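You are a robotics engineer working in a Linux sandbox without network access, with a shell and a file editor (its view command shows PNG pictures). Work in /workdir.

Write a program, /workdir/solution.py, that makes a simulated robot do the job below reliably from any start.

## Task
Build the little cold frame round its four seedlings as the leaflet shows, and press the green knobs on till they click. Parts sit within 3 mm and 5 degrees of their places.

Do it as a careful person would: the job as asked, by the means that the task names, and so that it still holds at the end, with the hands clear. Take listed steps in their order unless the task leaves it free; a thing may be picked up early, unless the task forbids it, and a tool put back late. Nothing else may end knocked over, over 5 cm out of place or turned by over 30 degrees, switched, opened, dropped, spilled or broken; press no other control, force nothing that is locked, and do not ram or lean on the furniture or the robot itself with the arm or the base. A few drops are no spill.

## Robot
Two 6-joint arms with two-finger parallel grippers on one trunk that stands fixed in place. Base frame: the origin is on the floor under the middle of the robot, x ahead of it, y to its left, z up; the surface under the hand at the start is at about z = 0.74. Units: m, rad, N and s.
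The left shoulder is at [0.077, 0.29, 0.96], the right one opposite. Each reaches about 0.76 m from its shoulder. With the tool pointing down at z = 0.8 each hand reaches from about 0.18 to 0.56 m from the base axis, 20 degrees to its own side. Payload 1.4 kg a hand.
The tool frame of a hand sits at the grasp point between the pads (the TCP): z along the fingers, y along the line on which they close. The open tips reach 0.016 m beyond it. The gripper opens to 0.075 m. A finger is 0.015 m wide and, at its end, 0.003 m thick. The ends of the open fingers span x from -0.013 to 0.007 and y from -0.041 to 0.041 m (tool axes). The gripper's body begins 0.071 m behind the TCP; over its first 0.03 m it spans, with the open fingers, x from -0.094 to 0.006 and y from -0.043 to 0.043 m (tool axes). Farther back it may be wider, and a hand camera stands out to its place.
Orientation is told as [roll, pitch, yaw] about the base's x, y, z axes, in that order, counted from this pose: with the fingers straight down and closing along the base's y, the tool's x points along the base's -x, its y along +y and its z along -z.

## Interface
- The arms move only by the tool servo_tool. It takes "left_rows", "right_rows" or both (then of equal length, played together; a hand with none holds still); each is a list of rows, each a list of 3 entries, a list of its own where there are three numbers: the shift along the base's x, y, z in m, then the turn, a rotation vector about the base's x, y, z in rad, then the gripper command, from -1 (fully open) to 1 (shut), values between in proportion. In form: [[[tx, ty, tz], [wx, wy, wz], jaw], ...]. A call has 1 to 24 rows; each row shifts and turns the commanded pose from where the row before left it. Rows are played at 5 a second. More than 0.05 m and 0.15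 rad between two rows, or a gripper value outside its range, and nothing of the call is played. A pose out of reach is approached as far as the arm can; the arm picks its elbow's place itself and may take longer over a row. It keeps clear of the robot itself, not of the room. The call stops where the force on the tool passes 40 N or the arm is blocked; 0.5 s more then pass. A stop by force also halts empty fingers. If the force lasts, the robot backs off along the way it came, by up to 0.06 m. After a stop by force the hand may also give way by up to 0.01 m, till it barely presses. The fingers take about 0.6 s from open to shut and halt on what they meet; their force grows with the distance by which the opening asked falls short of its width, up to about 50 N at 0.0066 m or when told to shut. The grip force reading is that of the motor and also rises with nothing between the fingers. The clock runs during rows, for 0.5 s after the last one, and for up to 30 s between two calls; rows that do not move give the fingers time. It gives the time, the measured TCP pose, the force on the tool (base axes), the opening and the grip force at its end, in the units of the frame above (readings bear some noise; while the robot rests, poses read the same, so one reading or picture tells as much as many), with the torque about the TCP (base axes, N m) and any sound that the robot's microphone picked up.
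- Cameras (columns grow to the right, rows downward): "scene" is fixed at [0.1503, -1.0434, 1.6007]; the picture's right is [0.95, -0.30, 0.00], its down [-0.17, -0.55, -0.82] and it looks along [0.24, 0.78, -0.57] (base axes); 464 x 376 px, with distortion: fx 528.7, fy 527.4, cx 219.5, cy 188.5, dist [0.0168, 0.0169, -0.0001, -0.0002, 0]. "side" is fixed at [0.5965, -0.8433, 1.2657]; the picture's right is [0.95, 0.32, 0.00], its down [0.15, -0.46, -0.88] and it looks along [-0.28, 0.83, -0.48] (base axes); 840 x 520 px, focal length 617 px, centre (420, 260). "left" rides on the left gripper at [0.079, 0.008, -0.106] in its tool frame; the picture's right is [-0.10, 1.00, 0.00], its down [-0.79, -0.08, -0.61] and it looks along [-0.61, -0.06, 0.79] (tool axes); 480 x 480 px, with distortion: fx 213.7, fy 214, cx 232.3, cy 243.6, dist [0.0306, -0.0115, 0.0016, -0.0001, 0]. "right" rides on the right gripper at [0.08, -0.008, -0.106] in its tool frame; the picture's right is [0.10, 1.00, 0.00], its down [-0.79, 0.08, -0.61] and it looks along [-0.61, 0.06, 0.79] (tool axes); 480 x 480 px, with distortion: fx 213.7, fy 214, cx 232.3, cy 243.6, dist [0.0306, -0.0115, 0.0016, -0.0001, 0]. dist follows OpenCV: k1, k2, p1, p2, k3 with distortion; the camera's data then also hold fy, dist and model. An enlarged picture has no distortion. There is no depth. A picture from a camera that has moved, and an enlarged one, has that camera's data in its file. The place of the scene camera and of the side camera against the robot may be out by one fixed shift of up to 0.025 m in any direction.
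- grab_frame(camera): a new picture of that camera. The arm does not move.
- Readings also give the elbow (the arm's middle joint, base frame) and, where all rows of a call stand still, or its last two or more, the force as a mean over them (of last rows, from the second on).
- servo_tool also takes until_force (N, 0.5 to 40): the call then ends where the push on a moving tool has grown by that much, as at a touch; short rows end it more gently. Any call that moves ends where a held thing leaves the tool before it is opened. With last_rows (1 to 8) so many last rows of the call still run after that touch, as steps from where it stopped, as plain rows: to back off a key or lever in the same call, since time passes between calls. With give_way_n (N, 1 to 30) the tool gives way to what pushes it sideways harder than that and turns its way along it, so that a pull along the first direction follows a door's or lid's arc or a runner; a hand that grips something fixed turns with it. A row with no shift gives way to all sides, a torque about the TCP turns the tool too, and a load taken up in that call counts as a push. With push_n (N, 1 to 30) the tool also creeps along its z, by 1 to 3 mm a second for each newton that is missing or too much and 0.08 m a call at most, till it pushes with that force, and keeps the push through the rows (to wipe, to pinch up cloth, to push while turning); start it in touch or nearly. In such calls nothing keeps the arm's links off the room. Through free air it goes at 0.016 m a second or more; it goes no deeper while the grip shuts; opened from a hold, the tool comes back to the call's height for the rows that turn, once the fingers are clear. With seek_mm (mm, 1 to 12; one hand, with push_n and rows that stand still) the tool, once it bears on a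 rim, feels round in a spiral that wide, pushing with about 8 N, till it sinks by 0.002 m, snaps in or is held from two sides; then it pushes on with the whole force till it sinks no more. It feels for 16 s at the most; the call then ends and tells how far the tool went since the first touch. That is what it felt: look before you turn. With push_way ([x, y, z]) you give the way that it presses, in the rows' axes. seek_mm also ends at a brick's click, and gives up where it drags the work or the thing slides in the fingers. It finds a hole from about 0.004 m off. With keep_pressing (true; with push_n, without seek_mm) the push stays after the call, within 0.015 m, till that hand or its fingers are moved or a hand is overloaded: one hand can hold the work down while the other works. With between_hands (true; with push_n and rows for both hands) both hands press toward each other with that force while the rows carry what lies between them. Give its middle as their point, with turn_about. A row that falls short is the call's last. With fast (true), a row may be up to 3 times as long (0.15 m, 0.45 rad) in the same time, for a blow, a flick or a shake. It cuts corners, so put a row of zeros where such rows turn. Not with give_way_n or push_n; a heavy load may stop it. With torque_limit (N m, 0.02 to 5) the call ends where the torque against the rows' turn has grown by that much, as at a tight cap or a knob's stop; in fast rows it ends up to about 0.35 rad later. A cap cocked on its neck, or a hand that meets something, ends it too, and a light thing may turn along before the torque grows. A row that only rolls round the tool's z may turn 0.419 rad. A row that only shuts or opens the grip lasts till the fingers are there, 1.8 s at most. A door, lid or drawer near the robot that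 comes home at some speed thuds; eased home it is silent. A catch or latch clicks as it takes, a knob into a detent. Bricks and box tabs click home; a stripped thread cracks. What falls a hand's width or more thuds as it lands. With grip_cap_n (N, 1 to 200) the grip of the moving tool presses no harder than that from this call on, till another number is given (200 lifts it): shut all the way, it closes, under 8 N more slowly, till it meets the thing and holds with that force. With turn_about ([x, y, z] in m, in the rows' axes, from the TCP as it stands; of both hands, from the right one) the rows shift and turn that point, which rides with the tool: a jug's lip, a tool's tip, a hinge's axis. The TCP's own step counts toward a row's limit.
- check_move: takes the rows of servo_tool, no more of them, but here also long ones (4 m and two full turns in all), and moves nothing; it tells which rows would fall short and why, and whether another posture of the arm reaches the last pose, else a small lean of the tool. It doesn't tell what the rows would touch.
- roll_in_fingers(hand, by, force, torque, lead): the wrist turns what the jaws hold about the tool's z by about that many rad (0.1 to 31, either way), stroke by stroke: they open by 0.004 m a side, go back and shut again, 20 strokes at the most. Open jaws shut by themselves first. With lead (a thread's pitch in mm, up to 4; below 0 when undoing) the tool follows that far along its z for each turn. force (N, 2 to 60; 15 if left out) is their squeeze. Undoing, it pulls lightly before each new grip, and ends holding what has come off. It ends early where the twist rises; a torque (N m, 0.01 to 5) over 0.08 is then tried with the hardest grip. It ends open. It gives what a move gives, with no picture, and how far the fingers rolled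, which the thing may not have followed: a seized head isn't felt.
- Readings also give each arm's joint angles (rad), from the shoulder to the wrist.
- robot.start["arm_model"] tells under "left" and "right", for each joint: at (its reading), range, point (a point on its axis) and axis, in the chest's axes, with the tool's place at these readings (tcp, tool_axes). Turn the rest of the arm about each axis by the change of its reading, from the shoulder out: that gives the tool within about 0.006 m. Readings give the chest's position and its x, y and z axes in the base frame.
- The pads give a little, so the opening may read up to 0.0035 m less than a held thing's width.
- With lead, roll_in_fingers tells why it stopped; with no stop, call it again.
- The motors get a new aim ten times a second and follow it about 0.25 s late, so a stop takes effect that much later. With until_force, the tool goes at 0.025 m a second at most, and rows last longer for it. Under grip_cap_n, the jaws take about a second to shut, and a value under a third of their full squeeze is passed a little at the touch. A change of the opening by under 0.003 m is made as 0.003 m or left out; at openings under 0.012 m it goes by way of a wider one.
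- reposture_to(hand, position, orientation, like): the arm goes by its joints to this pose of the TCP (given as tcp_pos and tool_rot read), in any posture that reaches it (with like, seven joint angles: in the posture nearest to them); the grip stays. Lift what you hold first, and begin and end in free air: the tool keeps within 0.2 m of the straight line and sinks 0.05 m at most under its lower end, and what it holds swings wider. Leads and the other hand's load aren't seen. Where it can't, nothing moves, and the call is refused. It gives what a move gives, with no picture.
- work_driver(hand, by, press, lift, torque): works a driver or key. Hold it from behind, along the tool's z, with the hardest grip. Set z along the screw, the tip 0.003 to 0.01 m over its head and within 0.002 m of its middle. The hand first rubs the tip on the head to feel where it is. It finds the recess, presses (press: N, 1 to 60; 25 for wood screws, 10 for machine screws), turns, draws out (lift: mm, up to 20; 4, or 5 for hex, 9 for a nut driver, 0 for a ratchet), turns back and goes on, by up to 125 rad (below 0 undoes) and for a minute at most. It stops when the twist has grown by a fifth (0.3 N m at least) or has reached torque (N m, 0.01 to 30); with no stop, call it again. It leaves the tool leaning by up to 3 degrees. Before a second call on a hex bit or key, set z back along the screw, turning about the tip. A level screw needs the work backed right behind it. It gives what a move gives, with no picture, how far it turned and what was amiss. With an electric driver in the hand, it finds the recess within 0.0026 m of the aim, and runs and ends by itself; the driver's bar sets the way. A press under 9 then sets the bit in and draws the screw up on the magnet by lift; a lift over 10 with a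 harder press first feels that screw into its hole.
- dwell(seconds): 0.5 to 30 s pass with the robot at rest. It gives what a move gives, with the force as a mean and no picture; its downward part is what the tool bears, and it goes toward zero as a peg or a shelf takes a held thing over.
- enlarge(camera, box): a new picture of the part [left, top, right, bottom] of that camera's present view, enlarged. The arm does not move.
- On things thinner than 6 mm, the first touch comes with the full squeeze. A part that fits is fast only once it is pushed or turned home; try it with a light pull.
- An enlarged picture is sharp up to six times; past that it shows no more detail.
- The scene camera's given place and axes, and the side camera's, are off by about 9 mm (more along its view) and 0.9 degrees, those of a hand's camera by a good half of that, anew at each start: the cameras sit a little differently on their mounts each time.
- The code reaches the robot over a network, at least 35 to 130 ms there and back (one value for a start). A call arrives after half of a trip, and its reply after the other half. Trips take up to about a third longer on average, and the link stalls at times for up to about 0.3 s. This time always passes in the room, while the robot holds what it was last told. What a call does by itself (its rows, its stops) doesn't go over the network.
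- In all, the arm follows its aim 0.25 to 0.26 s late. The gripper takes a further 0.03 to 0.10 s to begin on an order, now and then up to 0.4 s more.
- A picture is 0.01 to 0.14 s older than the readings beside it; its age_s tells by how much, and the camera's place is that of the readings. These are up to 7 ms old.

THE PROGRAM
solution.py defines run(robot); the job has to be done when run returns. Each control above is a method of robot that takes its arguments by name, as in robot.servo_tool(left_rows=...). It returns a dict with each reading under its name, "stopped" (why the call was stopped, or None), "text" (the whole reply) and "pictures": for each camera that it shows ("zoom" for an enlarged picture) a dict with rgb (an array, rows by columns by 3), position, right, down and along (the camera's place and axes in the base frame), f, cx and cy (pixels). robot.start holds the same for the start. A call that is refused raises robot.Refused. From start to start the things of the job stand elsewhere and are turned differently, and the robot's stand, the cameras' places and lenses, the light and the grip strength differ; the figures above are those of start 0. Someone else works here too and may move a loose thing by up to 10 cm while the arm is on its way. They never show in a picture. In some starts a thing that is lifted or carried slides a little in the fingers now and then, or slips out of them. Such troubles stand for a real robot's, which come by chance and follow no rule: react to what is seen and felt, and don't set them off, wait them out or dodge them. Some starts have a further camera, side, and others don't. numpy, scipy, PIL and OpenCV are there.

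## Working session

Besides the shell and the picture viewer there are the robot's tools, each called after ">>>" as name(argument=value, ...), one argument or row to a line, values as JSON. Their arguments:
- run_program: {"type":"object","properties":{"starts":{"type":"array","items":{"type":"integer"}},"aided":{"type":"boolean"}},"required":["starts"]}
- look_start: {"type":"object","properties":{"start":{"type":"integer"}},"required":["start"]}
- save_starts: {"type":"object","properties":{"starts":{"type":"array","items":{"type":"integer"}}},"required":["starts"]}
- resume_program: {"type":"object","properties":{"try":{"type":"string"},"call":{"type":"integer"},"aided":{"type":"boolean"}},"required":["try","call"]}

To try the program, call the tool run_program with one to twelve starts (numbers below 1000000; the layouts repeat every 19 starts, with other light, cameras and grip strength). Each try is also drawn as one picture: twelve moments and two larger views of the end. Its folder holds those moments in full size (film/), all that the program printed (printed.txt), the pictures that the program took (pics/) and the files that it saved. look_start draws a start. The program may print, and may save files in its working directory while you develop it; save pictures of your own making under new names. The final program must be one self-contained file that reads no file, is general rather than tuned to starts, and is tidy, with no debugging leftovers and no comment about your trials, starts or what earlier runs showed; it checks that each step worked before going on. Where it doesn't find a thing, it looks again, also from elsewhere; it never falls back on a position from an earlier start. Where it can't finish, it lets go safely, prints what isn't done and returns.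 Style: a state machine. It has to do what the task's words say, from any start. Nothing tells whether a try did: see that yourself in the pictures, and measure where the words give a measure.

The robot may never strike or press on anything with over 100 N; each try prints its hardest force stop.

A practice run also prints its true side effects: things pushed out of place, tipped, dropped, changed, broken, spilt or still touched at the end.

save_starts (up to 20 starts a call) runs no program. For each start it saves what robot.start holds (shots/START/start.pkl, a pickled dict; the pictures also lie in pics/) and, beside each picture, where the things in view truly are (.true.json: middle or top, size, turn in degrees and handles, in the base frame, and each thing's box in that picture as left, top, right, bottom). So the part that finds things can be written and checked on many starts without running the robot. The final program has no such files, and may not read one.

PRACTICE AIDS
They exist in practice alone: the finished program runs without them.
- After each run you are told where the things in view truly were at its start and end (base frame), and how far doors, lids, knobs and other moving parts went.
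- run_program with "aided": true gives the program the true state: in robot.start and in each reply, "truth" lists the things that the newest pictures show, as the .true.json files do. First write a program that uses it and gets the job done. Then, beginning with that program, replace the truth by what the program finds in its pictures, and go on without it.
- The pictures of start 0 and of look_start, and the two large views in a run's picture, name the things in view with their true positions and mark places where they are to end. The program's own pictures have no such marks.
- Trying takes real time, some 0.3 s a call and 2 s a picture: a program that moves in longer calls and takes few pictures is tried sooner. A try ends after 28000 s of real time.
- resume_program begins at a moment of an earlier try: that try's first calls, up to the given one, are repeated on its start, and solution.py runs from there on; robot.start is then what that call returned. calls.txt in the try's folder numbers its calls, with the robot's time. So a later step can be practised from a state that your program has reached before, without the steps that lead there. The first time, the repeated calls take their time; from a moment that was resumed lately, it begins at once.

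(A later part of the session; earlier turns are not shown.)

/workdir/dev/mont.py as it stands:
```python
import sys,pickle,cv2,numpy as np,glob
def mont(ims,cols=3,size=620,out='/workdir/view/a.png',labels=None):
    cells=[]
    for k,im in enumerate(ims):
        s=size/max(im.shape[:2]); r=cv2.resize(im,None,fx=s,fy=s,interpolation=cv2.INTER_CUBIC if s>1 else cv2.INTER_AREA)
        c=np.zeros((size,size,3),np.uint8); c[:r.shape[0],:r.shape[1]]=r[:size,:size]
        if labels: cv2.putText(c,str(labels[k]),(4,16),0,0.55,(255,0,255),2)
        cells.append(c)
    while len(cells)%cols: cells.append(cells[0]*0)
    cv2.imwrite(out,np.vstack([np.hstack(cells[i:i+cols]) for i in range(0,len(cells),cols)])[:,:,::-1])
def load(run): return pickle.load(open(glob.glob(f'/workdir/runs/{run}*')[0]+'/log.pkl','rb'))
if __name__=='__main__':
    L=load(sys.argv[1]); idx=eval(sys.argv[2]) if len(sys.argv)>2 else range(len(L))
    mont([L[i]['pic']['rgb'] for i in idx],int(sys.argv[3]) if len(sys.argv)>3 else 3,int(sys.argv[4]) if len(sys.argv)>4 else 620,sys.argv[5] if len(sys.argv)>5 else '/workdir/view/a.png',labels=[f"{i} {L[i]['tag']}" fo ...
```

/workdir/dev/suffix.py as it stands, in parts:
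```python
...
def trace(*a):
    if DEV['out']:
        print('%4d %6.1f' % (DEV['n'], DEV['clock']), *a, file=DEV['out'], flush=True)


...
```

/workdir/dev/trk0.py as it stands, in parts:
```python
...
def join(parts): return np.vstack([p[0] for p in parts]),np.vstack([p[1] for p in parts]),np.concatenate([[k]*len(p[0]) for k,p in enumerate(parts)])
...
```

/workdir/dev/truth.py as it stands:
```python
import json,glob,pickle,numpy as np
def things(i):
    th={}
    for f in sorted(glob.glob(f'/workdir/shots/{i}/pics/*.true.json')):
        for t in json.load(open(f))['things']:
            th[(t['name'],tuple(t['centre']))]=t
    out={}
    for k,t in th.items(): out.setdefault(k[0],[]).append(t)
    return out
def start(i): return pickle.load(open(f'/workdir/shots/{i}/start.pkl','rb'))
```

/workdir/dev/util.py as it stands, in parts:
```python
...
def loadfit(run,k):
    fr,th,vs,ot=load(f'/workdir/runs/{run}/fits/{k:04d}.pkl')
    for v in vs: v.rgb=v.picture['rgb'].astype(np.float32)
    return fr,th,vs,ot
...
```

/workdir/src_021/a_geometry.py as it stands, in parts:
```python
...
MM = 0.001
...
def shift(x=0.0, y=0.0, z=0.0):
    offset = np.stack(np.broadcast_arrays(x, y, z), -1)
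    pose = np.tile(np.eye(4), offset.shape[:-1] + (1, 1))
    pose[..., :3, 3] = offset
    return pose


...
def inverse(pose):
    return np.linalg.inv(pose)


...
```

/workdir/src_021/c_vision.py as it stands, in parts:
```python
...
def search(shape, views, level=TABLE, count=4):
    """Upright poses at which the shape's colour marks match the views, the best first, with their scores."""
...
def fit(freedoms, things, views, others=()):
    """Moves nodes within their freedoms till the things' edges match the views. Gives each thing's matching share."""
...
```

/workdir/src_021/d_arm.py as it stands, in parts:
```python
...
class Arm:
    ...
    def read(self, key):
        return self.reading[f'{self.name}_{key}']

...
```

View /workdir/view/a.png

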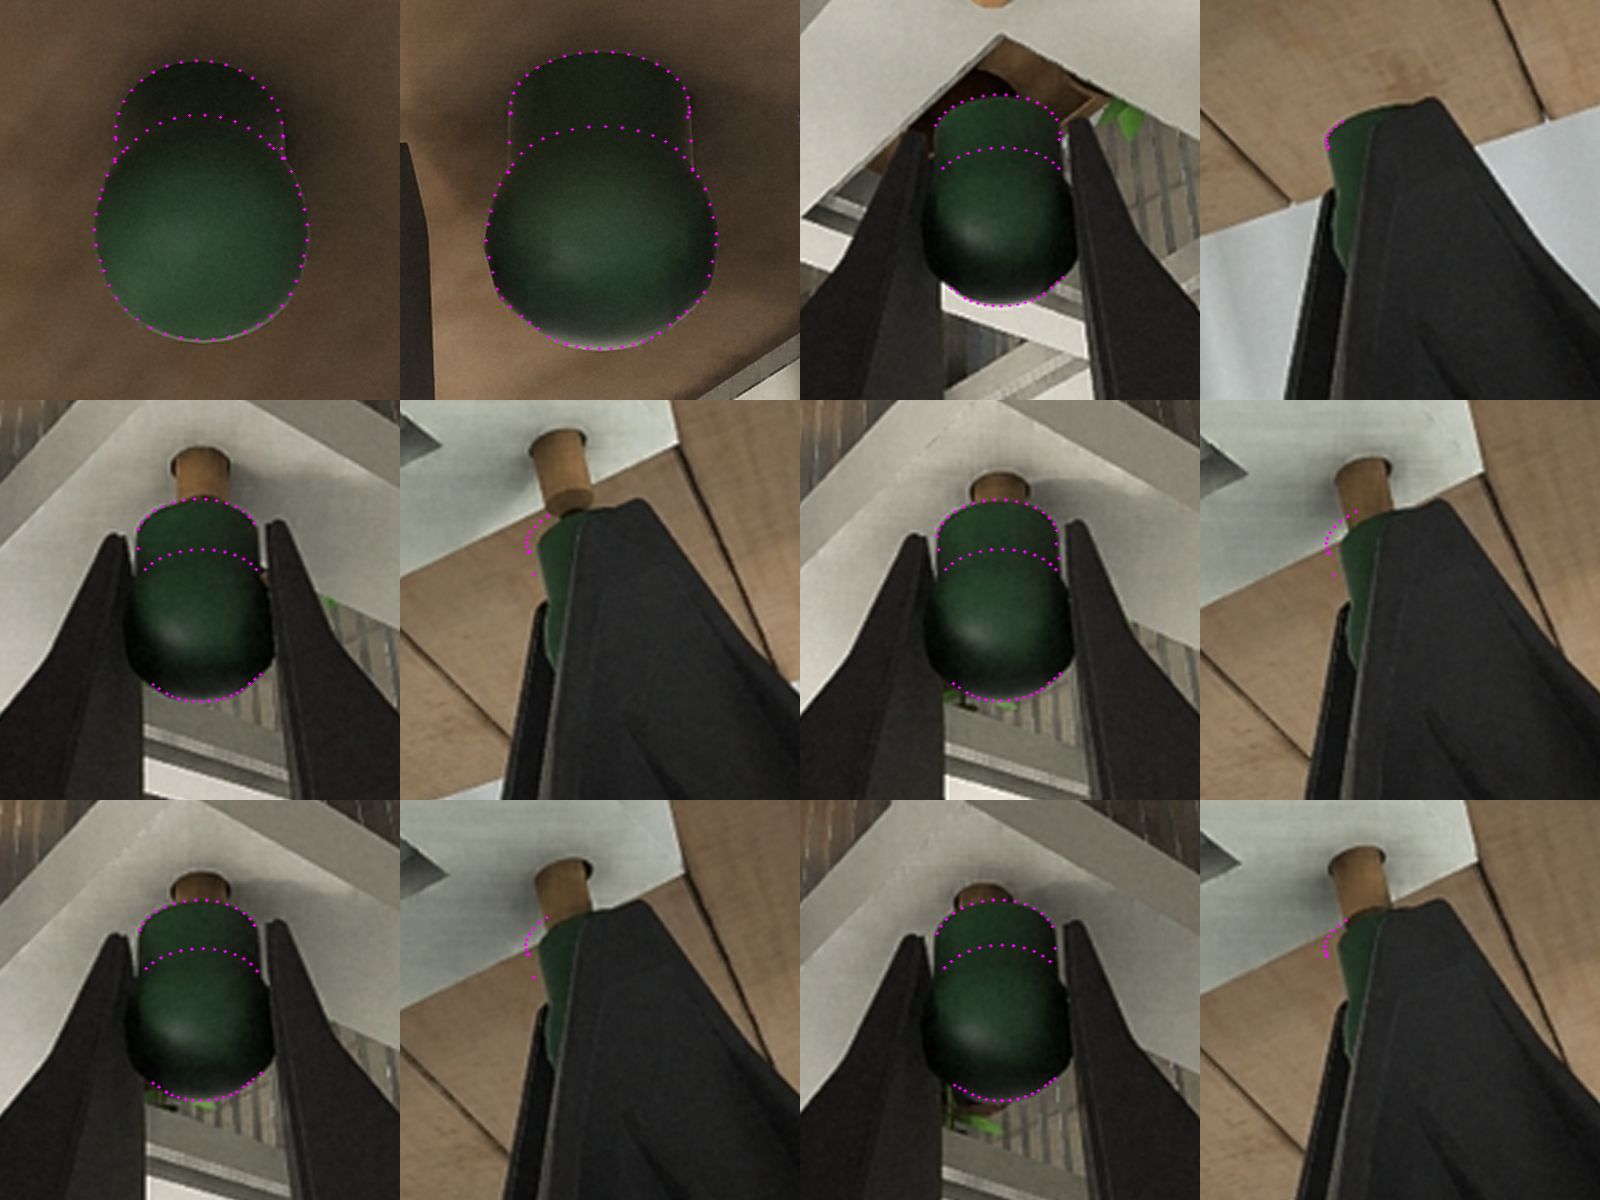

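```bash
cd /workdir/dev; export OMP_NUM_THREADS=1 OPENBLAS_NUM_THREADS=1; cat > h1.py <<'E'
from util import *
import re
def trials(run,k,pick,jumps,extra=lambda th,ot:[]):
    out=[]
    for j in jumps:
        fr,th,vs,ot=loadfit(run,k); node=pick(th); p0=th[0].pose
        node.offset=node.offset@shift(j*MM)
        things=th+extra(th,ot)
        s=fit(fr,things,vs,ot); out.append((s,(inverse(p0)@th[0].pose)[0,3]*1000))
    return out
mode=sys.argv[1]
for run in sys.argv[2:]:
    lines=open(f'/workdir/runs/{run}/trace.txt').read().split('\n'); last=''
    for l in lines:
        if 'STATE' in l: last=l.split('STATE')[1].split()[0]; continue
        m=re.search(r'fit (\d+) (\w+) (short|long) pane',l)
        if not m: continue
        if mode=='hand' and last=='insert':
            r=trials(run,int(m[1]),lambda th:th[0],(0,-10,10,-20,20))
            print(run[4:],m[1],m[3],' | '.join('%.2f %5.1f'%(s[0],x) for s,x in r))
        if mode=='rack' and last=='grasp':
            r=trials(run,int(m[1]),lambda th:th[0].parent,(0,-10,10,-20,20),lambda th,ot:[o for o in ot if o.parent is th[0].parent and 'pane' in o.kind and o is not th[0]])
            print(run[4:],m[1],m[3],' | '.join('%.2f %.2f %.2f %5.1f'%(s[0],s[1],s.mean(),x) for s,x in r))
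        last=''
E
(python h1.py hand 021_start24 021_start16 021_start18 021_start20 021_start21 021_start26 > /tmp/h1 &  python h1.py rack 021_start24 021_start16 021_start20 021_start21 021_start26 > /tmp/h2; wait); cat /tmp/h1 /tmp/h2
```

```text
start24 218 short 0.57  -3.1 | 0.61 -13.1 | 0.52   7.0 | 0.63 -24.3 | 0.49  16.9
start24 289 short 0.27   0.7 | 0.27  -6.0 | 0.27  10.6 | 0.26 -14.8 | 0.31  17.5
start16 101 short 0.61   0.5 | 0.55  -9.8 | 0.55   8.8 | 0.49 -19.6 | 0.55  20.3
start16 110 short 0.69  -1.0 | 0.53 -11.3 | 0.56   8.9 | 0.50 -21.7 | 0.57  19.1
start16 119 long 0.72  -0.9 | 0.60 -11.0 | 0.62   9.3 | 0.56 -21.1 | 0.62  19.2
start16 130 long 0.67   0.0 | 0.61 -10.0 | 0.61   9.8 | 0.57 -20.7 | 0.61  20.0
start18 123 short 0.55  -3.4 | 0.55  -3.4 | 0.44   6.8 | 0.40 -24.1 | 0.39  17.0
start18 133 short 0.52  -0.2 | 0.40 -10.3 | 0.42  10.3 | 0.37 -20.7 | 0.36  20.0
start18 148 long 0.57  -1.1 | 0.52 -11.2 | 0.49   9.0 | 0.49 -21.9 | 0.46  18.7
start18 173 long 0.57   3.5 | 0.48  -6.2 | 0.47  13.8 | 0.48 -16.9 | 0.45  24.1
start20 119 short 0.73   0.3 | 0.54  -9.7 | 0.56  10.3 | 0.53 -20.0 | 0.52  20.5
start20 126 short 0.64  -0.3 | 0.51 -10.3 | 0.51   9.9 | 0.48 -20.3 | 0.49  19.9
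start20 135 long 0.65   0.5 | 0.57  -9.8 | 0.56  10.3 | 0.57 -20.1 | 0.55  20.2
start20 160 long 0.67   1.6 | 0.60  -8.2 | 0.59  11.8 | 0.59 -18.6 | 0.59  21.9
start21 103 short 0.68  -1.3 | 0.54 -11.6 | 0.55   8.4 | 0.49 -21.6 | 0.51  18.6
start21 111 short 0.59   0.1 | 0.45  -9.9 | 0.50   9.9 | 0.43 -20.2 | 0.47  19.9
start21 121 long 0.71  -0.4 | 0.62 -10.7 | 0.63   9.9 | 0.61 -20.7 | 0.58  19.5
start21 131 long 0.70  -0.6 | 0.62 -10.6 | 0.61   9.1 | 0.60 -20.6 | 0.59  18.9
start26 83 short 0.66   0.9 | 0.53  -9.2 | 0.56  11.0 | 0.50 -19.3 | 0.51  20.8
start26 108 short 0.52  -1.4 | 0.37 -14.2 | 0.64   8.1 | 0.39 -21.8 | 0.48  18.3
start26 119 short 0.69  -0.2 | 0.54 -10.3 | 0.51   9.7 | 0.51 -20.5 | 0.53  20.0
start26 129 long 0.64   1.0 | 0.58  -8.7 | 0.56  11.1 | 0.55 -19.2 | 0.54  21.3
start26 140 long 0.73   0.7 | 0.65  -9.2 | 0.64  10.8 | 0.65 -19.1 | 0.62  21.0
start24 214 short 0.34 0.27 0.23  -6.7 | 0.33 0.24 0.24 -12.7 | 0.36 0.29 0.25  10.4 | 0.28 0.35 0.22 -17.6 | 0.09 0.10 0.11  19.5
start24 324 short 0.11 0.73 0.40  -3.0 | 0.21 0.67 0.42  -2.3 | 0.14 0.62 0.35   7.8 | 0.32 0.49 0.39 -20.6 | 0.12 0.62 0.33  15.8
start24 344 short 0.34 0.84 0.46  -1.2 | 0.30 0.86 0.46  -9.6 | 0.37 0.63 0.40   8.9 | 0.32 0.55 0.39 -23.1 | 0.34 0.55 0.35  18.5
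start24 365 short 0.24 0.71 0.39  -0.3 | 0.39 0.33 0.31  -9.3 | 0.23 0.34 0.31   7.1 | 0.26 0.34 0.28 -22.5 | 0.20 0.30 0.29  18.9
start24 385 short 0.23 0.75 0.38  -0.9 | 0.26 0.32 0.28 -11.1 | 0.24 0.31 0.28   7.4 | 0.24 0.30 0.27 -22.9 | 0.23 0.31 0.28  19.6
start24 405 short 0.39 0.74 0.47  -0.3 | 0.42 0.47 0.35  -8.8 | 0.36 0.37 0.38   5.3 | 0.23 0.39 0.28 -20.5 | 0.34 0.33 0.34  18.2
start16 98 short 0.82 0.70 0.59  -1.6 | 0.79 0.50 0.48  -8.5 | 0.62 0.40 0.44   5.9 | 0.68 0.50 0.47 -23.1 | 0.58 0.31 0.39  16.3
start16 107 short 0.66 0.78 0.67   0.9 | 0.47 0.47 0.55  -8.6 | 0.55 0.46 0.55   7.3 | 0.44 0.54 0.56 -18.2 | 0.46 0.40 0.48  21.3
start16 115 long 0.69 0.80 0.67  -0.1 | 0.73 0.53 0.59 -11.7 | 0.68 0.48 0.55  10.8 | 0.73 0.45 0.57 -17.9 | 0.68 0.46 0.54  20.4
start16 127 long 0.65 0.88 0.77   1.2 | 0.58 0.66 0.62  -7.6 | 0.64 0.91 0.77   5.1 | 0.62 0.51 0.56 -18.6 | 0.61 0.50 0.56  19.4
start20 108 short 0.61 0.81 0.68   0.8 | 0.45 0.41 0.52  -9.3 | 0.47 0.40 0.52   3.6 | 0.38 0.36 0.47 -18.8 | 0.49 0.48 0.53  19.3
start20 116 short 0.60 0.78 0.68  -1.0 | 0.46 0.49 0.56 -11.1 | 0.50 0.48 0.56   4.3 | 0.44 0.45 0.52 -23.2 | 0.49 0.48 0.55  18.9
start20 123 short 0.58 0.81 0.65   0.2 | 0.43 0.48 0.51 -11.0 | 0.51 0.48 0.53   0.6 | 0.35 0.41 0.44 -19.6 | 0.40 0.54 0.51  21.2
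start20 132 long 0.53 0.82 0.63  -2.6 | 0.53 0.84 0.64  -5.3 | 0.51 0.84 0.63   0.3 | 0.40 0.38 0.39 -22.9 | 0.44 0.65 0.53   8.4
start20 157 long 0.59 0.87 0.73   0.2 | 0.47 0.53 0.50 -10.7 | 0.53 0.61 0.57  10.9 | 0.45 0.48 0.47 -20.0 | 0.56 0.45 0.51  20.0
start21 100 short 0.67 0.76 0.55   1.3 | 0.57 0.40 0.39  -7.8 | 0.57 0.74 0.52   7.2 | 0.58 0.51 0.41 -21.4 | 0.53 0.36 0.43  11.0
start21 108 short 0.64 0.83 0.66  -0.7 | 0.50 0.46 0.52 -12.6 | 0.58 0.44 0.51   9.2 | 0.53 0.54 0.53 -20.5 | 0.54 0.40 0.48  18.2
start21 117 long 0.71 0.85 0.70   0.4 | 0.71 0.46 0.56  -7.7 | 0.64 0.44 0.52  11.3 | 0.72 0.45 0.55 -18.9 | 0.62 0.42 0.49  16.9
start21 126 long 0.66 0.90 0.78   0.7 | 0.62 0.67 0.65  -9.1 | 0.59 0.89 0.74   7.0 | 0.64 0.49 0.57 -20.3 | 0.65 0.45 0.55  23.0
start26 79 short 0.65 0.79 0.69   0.3 | 0.50 0.40 0.54 -10.8 | 0.48 0.44 0.54  11.0 | 0.45 0.37 0.50 -19.8 | 0.50 0.50 0.54  20.2
start26 105 short 0.62 0.83 0.50  -4.2 | 0.61 0.84 0.50  -3.0 | 0.47 0.34 0.25   0.3 | 0.55 0.21 0.23  -4.0 | 0.14 0.30 0.17  -2.0
start26 116 short 0.66 0.75 0.70   0.6 | 0.53 0.43 0.56  -9.8 | 0.52 0.46 0.59  10.5 | 0.43 0.39 0.50 -20.0 | 0.55 0.56 0.62  20.3
start26 126 long 0.70 0.82 0.73  -0.5 | 0.59 0.45 0.54 -10.3 | 0.59 0.42 0.52   9.9 | 0.53 0.41 0.50 -20.0 | 0.66 0.39 0.54  19.8
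start26 136 long 0.67 0.89 0.78  -1.4 | 0.66 0.87 0.77  -4.9 | 0.59 0.60 0.59  10.6 | 0.58 0.43 0.50 -13.8 | 0.62 0.41 0.51  17.9
```

```bash
cd /workdir/src; wc -l *.py; cat a_geometry.py b_shapes.py
```

```text
   91 a_geometry.py
  281 b_shapes.py
  221 c_vision.py
  306 d_arm.py
  255 e_bench.py
  288 f_plan.py
  415 g_job.py
 1857 total
import collections
import itertools

import cv2
import numpy as np
from scipy.optimize import least_squares
from scipy.sparse.csgraph import dijkstra
from scipy.spatial import ConvexHull
from scipy.spatial.transform import Rotation

# ----------------------------------------------------------------------------
# Poses: 4 x 4 matrices, single or stacked. Lengths are in metres.
# ----------------------------------------------------------------------------

MM = 0.001
DEG = np.pi / 180
TABLE = 0.74


def shift(x=0.0, y=0.0, z=0.0):
    offset = np.stack(np.broadcast_arrays(x, y, z), -1)
    pose = np.tile(np.eye(4), offset.shape[:-1] + (1, 1))
    pose[..., :3, 3] = offset
    return pose


def turn(axis, angle):
    i, j = {'x': (1, 2), 'y': (2, 0), 'z': (0, 1)}[axis]
    pose = np.tile(np.eye(4), np.shape(angle) + (1, 1))
    pose[..., i, i] = pose[..., j, j] = np.cos(angle)
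    pose[..., j, i] = np.sin(angle)
    pose[..., i, j] = -np.sin(angle)
    return pose


def twist(step):
    """The pose that six numbers give: a shift and a rotation vector."""
    step = np.array(step, float)
    pose = shift(step[..., 0], step[..., 1], step[..., 2])
    pose[..., :3, :3] = Rotation.from_rotvec(step[..., 3:]).as_matrix()
    return pose


def untwist(pose):
    return np.concatenate([pose[..., :3, 3], Rotation.from_matrix(pose[..., :3, :3]).as_rotvec()], -1)


def inverse(pose):
    return np.linalg.inv(pose)


def carry(pose, points):
    return points @ np.swapaxes(pose[..., :3, :3], -1, -2) + pose[..., None, :3, 3]


def step_between(start, end):
    """Shift and rotation vector, both in the world's axes, from one pose to another."""
    step = untwist(end @ inverse(start))
    step[..., :3] = end[..., :3, 3] - start[..., :3, 3]
    return step


def stepped(pose, step):
    moved = twist(step)
    moved[..., :3, :3] = moved[..., :3, :3] @ pose[..., :3, :3]
    moved[..., :3, 3] += pose[..., :3, 3]
    return moved


def norm(vectors):
    return np.linalg.norm(vectors, axis=-1)


def unit(vectors):
    return vectors / (norm(vectors)[..., None] + 1e-12)


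def heading(pose):
    return np.arctan2(pose[..., 1, 0], pose[..., 0, 0])


def lean(pose):
    return np.arccos(np.clip(pose[..., 2, 2], -1, 1))


def upright(pose, height):
    return shift(pose[0, 3], pose[1, 3], height) @ turn('z', heading(pose))


def grid(*axes):
    return np.array(list(itertools.product(*axes)), float)
from a_geometry import *

# ----------------------------------------------------------------------------
# Shapes. They are written down in millimetres.
# ----------------------------------------------------------------------------

ANY, PINE, PALE, GREEN, BLACK = (0, 0, 0), (1, 1, 0), (0, 0, 1), (-1, 0, 0), (-1, -1, -1)


def block(x, y, z):
    """Corners of a box; each argument is a half size or a range."""
    return grid(*[(-a, a) if np.isscalar(a) else a for a in (x, y, z)])


def ring(radius, z, x=0.0, y=0.0, count=12):
    angle = np.arange(count) * 2 * np.pi / count
    return np.stack([x + radius * np.cos(angle), y + radius * np.sin(angle), z + 0 * angle], 1)


def drum(*profile, x=0.0, count=12):
    return np.vstack([ring(radius, z, x, count=count) for z, radius in profile])


def oblong(half_x, half_y, z, x=0.0, y=0.0):
    return np.array([(x + a * half_x, y + b * half_y, z) for a, b in ((-1, -1), (1, -1), (1, 1), (-1, 1))])


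def line(start, end, tint=ANY, spacing=4.0):
    """Edge samples: place, direction, and the colour that grows toward the left of the edge."""
    start, end = np.array(start, float), np.array(end, float)
    length = norm(end - start)
    count = max(1, round(length / spacing))
    along = 0.5 + ((np.arange(count) + 0.5) / count - 0.5) * max(0.0, 1 - 1 / length)
    places = (start + along[:, None] * (end - start)) * MM
    return np.hstack([places, np.tile(np.r_[unit(end - start), tint], (count, 1))])


def outline(corners, tint=ANY, spacing=4.0):
    return np.vstack([line(a, b, tint, spacing) for a, b in zip(corners, np.roll(corners, -1, 0))])


def circle(radius, z, x=0.0, y=0.0, tint=ANY, count=24):
    along = np.cross((0, 0, 1), ring(1, 0, count=count))
    return np.hstack([ring(radius, z, x, y, count) * MM, along, np.tile(tint, (count, 1))])


def uprights(corners, height, spacing=4.0):
    return np.vstack([line(corner, corner + np.array([0, 0, height]), ANY, spacing) for corner in corners])


def skin(corners, spacing):
    """Points spread over the surface of a convex solid."""
    points = []
    for triangle in corners[ConvexHull(corners).simplices]:
        count = int(norm(triangle - np.roll(triangle, 1, 0)).max() / spacing * 1.5) + 1
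        shares = grid(range(count + 1), range(count + 1))
        shares = shares[shares.sum(1) <= count] / count
        points.append(triangle[0] + shares @ (triangle[1:] - triangle[0]))
    points = np.vstack([corners] + points)
    kept = np.unique(np.round(points / spacing), axis=0, return_index=True)[1]
    return points[np.union1d(kept, np.arange(len(corners)))]


class Shape:
    """Convex solids for collisions and shadows, edges for fitting, colour marks for searching.

    cones: (z0, r0, z1, r1) and heads: (profile, tint), both round the z axis, give edges that depend on the eye.
    marks: (colour map, weight, points); symmetry: the turn that leaves the look unchanged, 0 for any.
    """

    def __init__(self, solids, edges=(), cones=(), heads=(), marks=(), symmetry=np.pi, spacing=10.0):
        self.solids = [np.array(corners, float) * MM for corners in solids]
        faces = [np.unique(ConvexHull(corners).equations.round(6), axis=0) for corners in self.solids]
        self.planes = np.stack([np.resize(f, (max(map(len, faces)), 4)) for f in faces])
        self.skin = np.vstack([skin(corners, spacing * MM) for corners in self.solids])
        self.centre = (self.skin.min(0) + self.skin.max(0)) / 2
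        self.radius = norm(self.skin - self.centre).max()
        self.edges = np.vstack([np.zeros((0, 9)), *edges])
        self.cones = np.array(cones) * MM
        self.heads = [(drum(*profile, count=36), tint) for profile, tint in heads]
        self.marks = [(name, weight, np.array(points, float) * MM) for name, weight, points in marks]
        self.symmetry, self.opaque = symmetry, self

    def edges_from(self, eye):
        edges = [self.edges]
        for z0, r0, z1, r1 in self.cones:
            share, side = grid(np.linspace(0.1, 0.9, max(3, int((z1 - z0) / 0.0025))), (-1, 1)).T
            z, radius, slope = z0 + share * (z1 - z0), r0 + share * (r1 - r0), (r0 - r1) / (z1 - z0)
            cosine = (radius + slope * (z - eye[2])) / (norm(eye[:2]) + 1e-6)
            angle = np.arctan2(eye[1], eye[0]) + side * np.arccos(cosine.clip(-1, 1))
            places = np.stack([radius * np.cos(angle), radius * np.sin(angle), z], 1)
            along = unit(np.cross(np.stack([np.cos(angle), np.sin(angle), slope + 0 * z], 1), places - eye))
            edges.append(np.hstack([places, along, 0 * along])[abs(cosine) < 0.95])
        for points, tint in self.heads:
            rays = points * MM - eye
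            forward = unit(rays.mean(0))
            across = unit(np.cross(forward, (0.01, 0.02, 1)))
            rim = points[ConvexHull(rays @ np.c_[np.cross(forward, across), across] / (rays @ forward)[:, None]).vertices]
            edges.append(outline(rim, tint, 1.8))
        return np.vstack(edges)

    def distance(self, points):
        """Distance of points in the shape's frame from it; too small off the corners, below 0 inside."""
        return (self.planes[..., :3] @ points.T + self.planes[..., 3:]).max(1).min(0)

    def hides(self, points, eye, margin):
        """Which points the shape, grown by the margin, hides from the eye."""
        normals, offsets = self.planes[..., :3], self.planes[..., 3] - margin
        height = np.einsum('nk,spk->nsp', points, normals) + offsets
        rate = normals @ eye + offsets - height
        crossing = -height / np.where(rate == 0, 1e-12, rate)
        enter = np.where(rate < 0, crossing, 0).max(-1).clip(0, None)
        leave = np.where(rate >= 0, crossing, 1).min(-1).clip(None, 1)
        return (enter < leave).any(-1)


CORNERS = [(95, 65), (-95, 65), (-95, -65), (95, -65)]
WELLS = [(42, 30), (-42, 30), (-42, -30), (42, -30)]
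POST_HOLES = [-84, -28, 28, 84]
PANE_SLOTS = [-60, -20, 20, 60]
BOARD, POST_HEIGHT, PEG_TOP, TENON, FRAME_HEIGHT, PANE_HEIGHT = 22.0, 92.0, 119.0, 15.0, 16.0, 91.0
WELL_DEPTH, SLOT_FLOOR, SLOT_TOP, LEDGE = 10.0, 6.0, 24.0, 10.3


def border(half_x, half_y, z):
    return outline(oblong(half_x, half_y, z), spacing=25)[:, :3] / MM


def base_shape():
    """The origin is in the middle of the top face."""
    edges = [outline(oblong(115, 85, 0), PINE)]
    edges += [outline(oblong(7.3, 7.3, 0, x, y)[::-1], PINE, 2.5) for x, y in CORNERS]
    edges += [circle(19.4, 0, x, y) for x, y in WELLS]
    marks = [('pine', 1, border(105, 75, 0)), ('pine', -1, border(130, 100, 0))]
    return Shape([block(115, 85, (-BOARD, 0))], edges, marks=marks, spacing=15)


def pot_shape():
    edges = [circle(23, 46, count=36), circle(20.9, 46, count=36), circle(17, 0, count=36)]
    marks = [('leaf', 1, ring(4, 62, count=4)), ('dark', 0.5, ring(12, 41, count=6)), ('dark', 0.3, ring(8, 14, count=4))]
    solids = [drum((0, 17), (46, 23)), drum((52, 3), (62, 17), (72, 10))]
    return Shape(solids, edges, cones=[(0, 17, 46, 23)], marks=marks, symmetry=0, spacing=8)


def post_shape():
    """The origin is at the shoulder; the grooves face +x and +y."""
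    section = np.array([(-11, -11), (11, -11), (11, -2.65), (6, -2.65), (6, 2.65), (11, 2.65), (11, 11),
                        (2.65, 11), (2.65, 6), (-2.65, 6), (-2.65, 11), (-11, 11)])
    foot = np.c_[section, np.zeros(12)]
    edges = [outline(foot + (0, 0, POST_HEIGHT), ANY, 2), uprights(foot[[0, 1, 2, 5, 6, 7, 10, 11]], POST_HEIGHT, 6)]
    edges += [line(foot[k], foot[(k + 1) % 12], ANY, 2) for k in (0, 1, 5, 6, 10, 11)]
    edges += [outline(oblong(7, 7, 2 - TENON), ANY, 2), uprights(oblong(7, 7, 2 - TENON), TENON - 2, 2)]
    solids = [block(11, 11, (0, POST_HEIGHT)), block(7, 7, (2 - TENON, 0)),
              drum((POST_HEIGHT, 4), (PEG_TOP - 2, 4), (PEG_TOP, 2))]
    return Shape(solids, edges, cones=[(POST_HEIGHT, 4, PEG_TOP - 2, 4)], symmetry=2 * np.pi, spacing=7)


def pane_shape(length):
    """The origin is in the middle of the lower edge, which runs along x. Only the two strips and the ribs are opaque."""
    strips, ribs = [(3, 9), (83, 89)], np.linspace(-1, 1, round(length / 10)) * (length / 2 - 3)
    edges = [uprights(oblong(0.35, 1.7, 10, x), 72, 18) for x in ribs]
    for low, high in strips:
        for z in (low, high):
            corners = oblong(length / 2, 2.1, z)
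            edges += [line(corners[k], corners[(k + 1) % 4], ANY, 1.2 if k % 2 else 6) for k in range(4)]
        edges.append(uprights(oblong(length / 2, 2.1, low), high - low, 2))
    shape = Shape([block(length / 2, 2.1, (0, PANE_HEIGHT))], edges, spacing=8)
    shape.opaque = Shape([block(length / 2, 2.1, strip) for strip in strips]
                         + [block((x - 0.35, x + 0.35), 1.7, (9, 83)) for x in ribs])
    return shape


def frame_shape():
    edges = [outline(oblong(110, 80, FRAME_HEIGHT), PALE), outline(oblong(110, 80, 0), ANY, 6), uprights(oblong(110, 80, 0), FRAME_HEIGHT, 2)]
    edges += [circle(4.6, FRAME_HEIGHT, x, y, BLACK, 12) for x, y in CORNERS]
    edges += [outline(oblong(36.5, 52, FRAME_HEIGHT, x)) for x in (-44.5, 44.5)]
    rails = [(110, (-80, -52)), (110, (52, 80)), ((-110, -81), 52), ((81, 110), 52), (8, 52)]
    solids = [block(x, y, (0, FRAME_HEIGHT)) for x, y in rails]
    solids += [block(x, y, (0, 10.3)) for x, y in [(81, (-52, -47)), (81, (47, 52)), ((-81, -76), 47), ((76, 81), 47), (13, 47)]]
    marks = [('pale', 1, np.vstack([border(100, 70, 16), grid([0], (-30, 0, 30), [16])])),
             ('pale', -0.5, border(126, 96, 8)), ('pale', -0.5, grid((-45, 45), (-20, 0, 20), [5]))]
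    return Shape(solids, edges, marks=marks, spacing=12)


def knob_shape():
    head = [(9, 9), (12, 10.4), (16, 11), (20.3, 10), (24, 6.4), (25, 0.5)]
    marks = [('knob', 1, np.vstack([ring(4, 16, count=4), [(0, 0, 8)]])), ('knob', -1, ring(24, 14, count=8))]
    return Shape([drum((0, 9), (9, 9)), drum(*head)], [circle(9, 0, count=36)], [(0, 9, 9, 9)], [(head, GREEN)], marks, symmetry=0, spacing=6)


def lid_shape():
    edges = [outline(oblong(35.5, 51, 4), PALE, 3), outline(oblong(29.2, 44.7, 4)[::-1], PALE, 3)]
    marks = [('pale', 1, border(31, 46.5, 4)), ('pale', -0.7, border(44, 60, 2)), ('pale', -0.3, [(0, 0, 26)])]
    solids = [block(35.5, 51, (0, 4)), drum((4, 5), (20, 5)), drum((20, 8), (25, 10), (31, 6))]
    return Shape(solids, edges, marks=marks)


def post_rack_shape():
    """The posts stand in a row along y."""
    edges = [outline(oblong(28, 110, BOARD)), outline(oblong(28, 110, 0), BLACK)]
    marks = [('pale', 1, grid([0], POST_HOLES, (45, 75, 105))), ('dark', 0.7, border(21, 103, BOARD)),
             ('pale', -0.3, grid([0], (-120, -56, 0, 56, 120), [105]))]
    return Shape([block(28, 110, (0, BOARD))], edges, marks=marks, spacing=15)


def pane_rack_shape():
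    """The slots run along x; the long panes stand toward +y."""
    edges = [outline(oblong(55, 75, SLOT_TOP)), outline(oblong(55, 75, 0), BLACK), uprights(oblong(55, 75, 0), SLOT_TOP)]
    edges += [line((-55, y + side, SLOT_TOP), (55, y + side, SLOT_TOP), ANY, 8) for y in PANE_SLOTS for side in (-2.65, 2.65)]
    panes = np.vstack([grid(np.linspace(-1, 1, 4) * (80 if y > 0 else 50), [y], (30, 90)) for y in PANE_SLOTS])
    marks = [('pale', 1, panes), ('pale', -0.7, np.vstack([border(105, 85, 90), grid((-80, 80), [-55], (30, 90))])),
             ('dark', 0.3, border(50, 70, 12))]
    return Shape([block(55, 75, (0, SLOT_TOP))], edges, marks=marks, symmetry=2 * np.pi, spacing=15)


def leaflet_shape():
    """The origin is in the middle of the lower edge; the sheet leans back toward +x."""
    def on_sheet(points):
        return carry(turn('y', -60 * DEG), np.array(points, float))

    sheet = on_sheet(oblong(148, 208, 0, x=148))
    marks = [('pale', 1, on_sheet(grid((20, 60, 130), (-195, -100, 0, 100, 195), [0]))),
             ('pale', -0.5, grid((-25, -10), (-180, -90, 0, 90, 180), [0])),
             ('pale', -0.3, on_sheet(grid((10, 30), (-235, 235), [0])))]
    return Shape([np.vstack([sheet, oblong(90, 208, 0, x=90)])], [outline(sheet, ANY, 10)], marks=marks,
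                 symmetry=2 * np.pi, spacing=60)


SHAPES = {'base': base_shape(), 'pot': pot_shape(), 'post': post_shape(), 'long pane': pane_shape(177),
          'short pane': pane_shape(117), 'frame': frame_shape(), 'knob': knob_shape(), 'lid': lid_shape(),
          'post rack': post_rack_shape(), 'pane rack': pane_rack_shape(), 'leaflet': leaflet_shape()}


class Node:
    """Has a pose, and may ride on a parent node at an offset."""

    def __init__(self, offset, parent=None):
        self.offset, self.parent = offset, parent

    @property
    def pose(self):
        return self.offset if self.parent is None else self.parent.pose @ self.offset

    def ride(self, parent):
        self.offset, self.parent = self.pose if parent is None else inverse(parent.pose) @ self.pose, parent

    def rides_on(self, node):
        return self is node or (self.parent is not None and self.parent.rides_on(node))


class Thing(Node):
    def __init__(self, kind, offset, parent=None, shape=None):
        super().__init__(offset, parent)
        self.kind, self.shape = kind, shape or SHAPES[kind]

    def middle(self):
        return carry(self.pose, self.shape.centre[None])[0]

    def corners(self):
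        return carry(self.pose, np.vstack(self.shape.solids))

    def hides(self, points, eye):
        inward = inverse(self.pose)
        return self.shape.opaque.hides(carry(inward, points), carry(inward, eye[None])[0], 0.5 * MM)


def clearance(movers, things, table=True, enough=0.04):
    """For each of the movers' stacked poses the least distance from the table and the things, exact up to enough."""
    least, boxes = enough, [(thing, thing.corners().min(0) - enough, thing.corners().max(0) + enough) for thing in things]
    for mover in movers:
        poses = mover.pose.reshape(-1, 4, 4)
        points = poses[:, :3, :3] @ mover.shape.skin.T + poses[:, :3, 3:]
        lows, highs = points.min(2), points.max(2)
        least = np.minimum(least, lows[:, 2] - TABLE * table)
        for thing, low, high in boxes:
            close = np.flatnonzero(((highs > low) & (lows < high)).all(1))
            if len(close):
                rows, columns = np.nonzero(((points[close] > low[:, None]) & (points[close] < high[:, None])).all(1))
                inside = carry(inverse(thing.pose), points[close[rows], :, columns])
                np.minimum.at(least, close[rows], thing.shape.distance(inside))
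    return least
```

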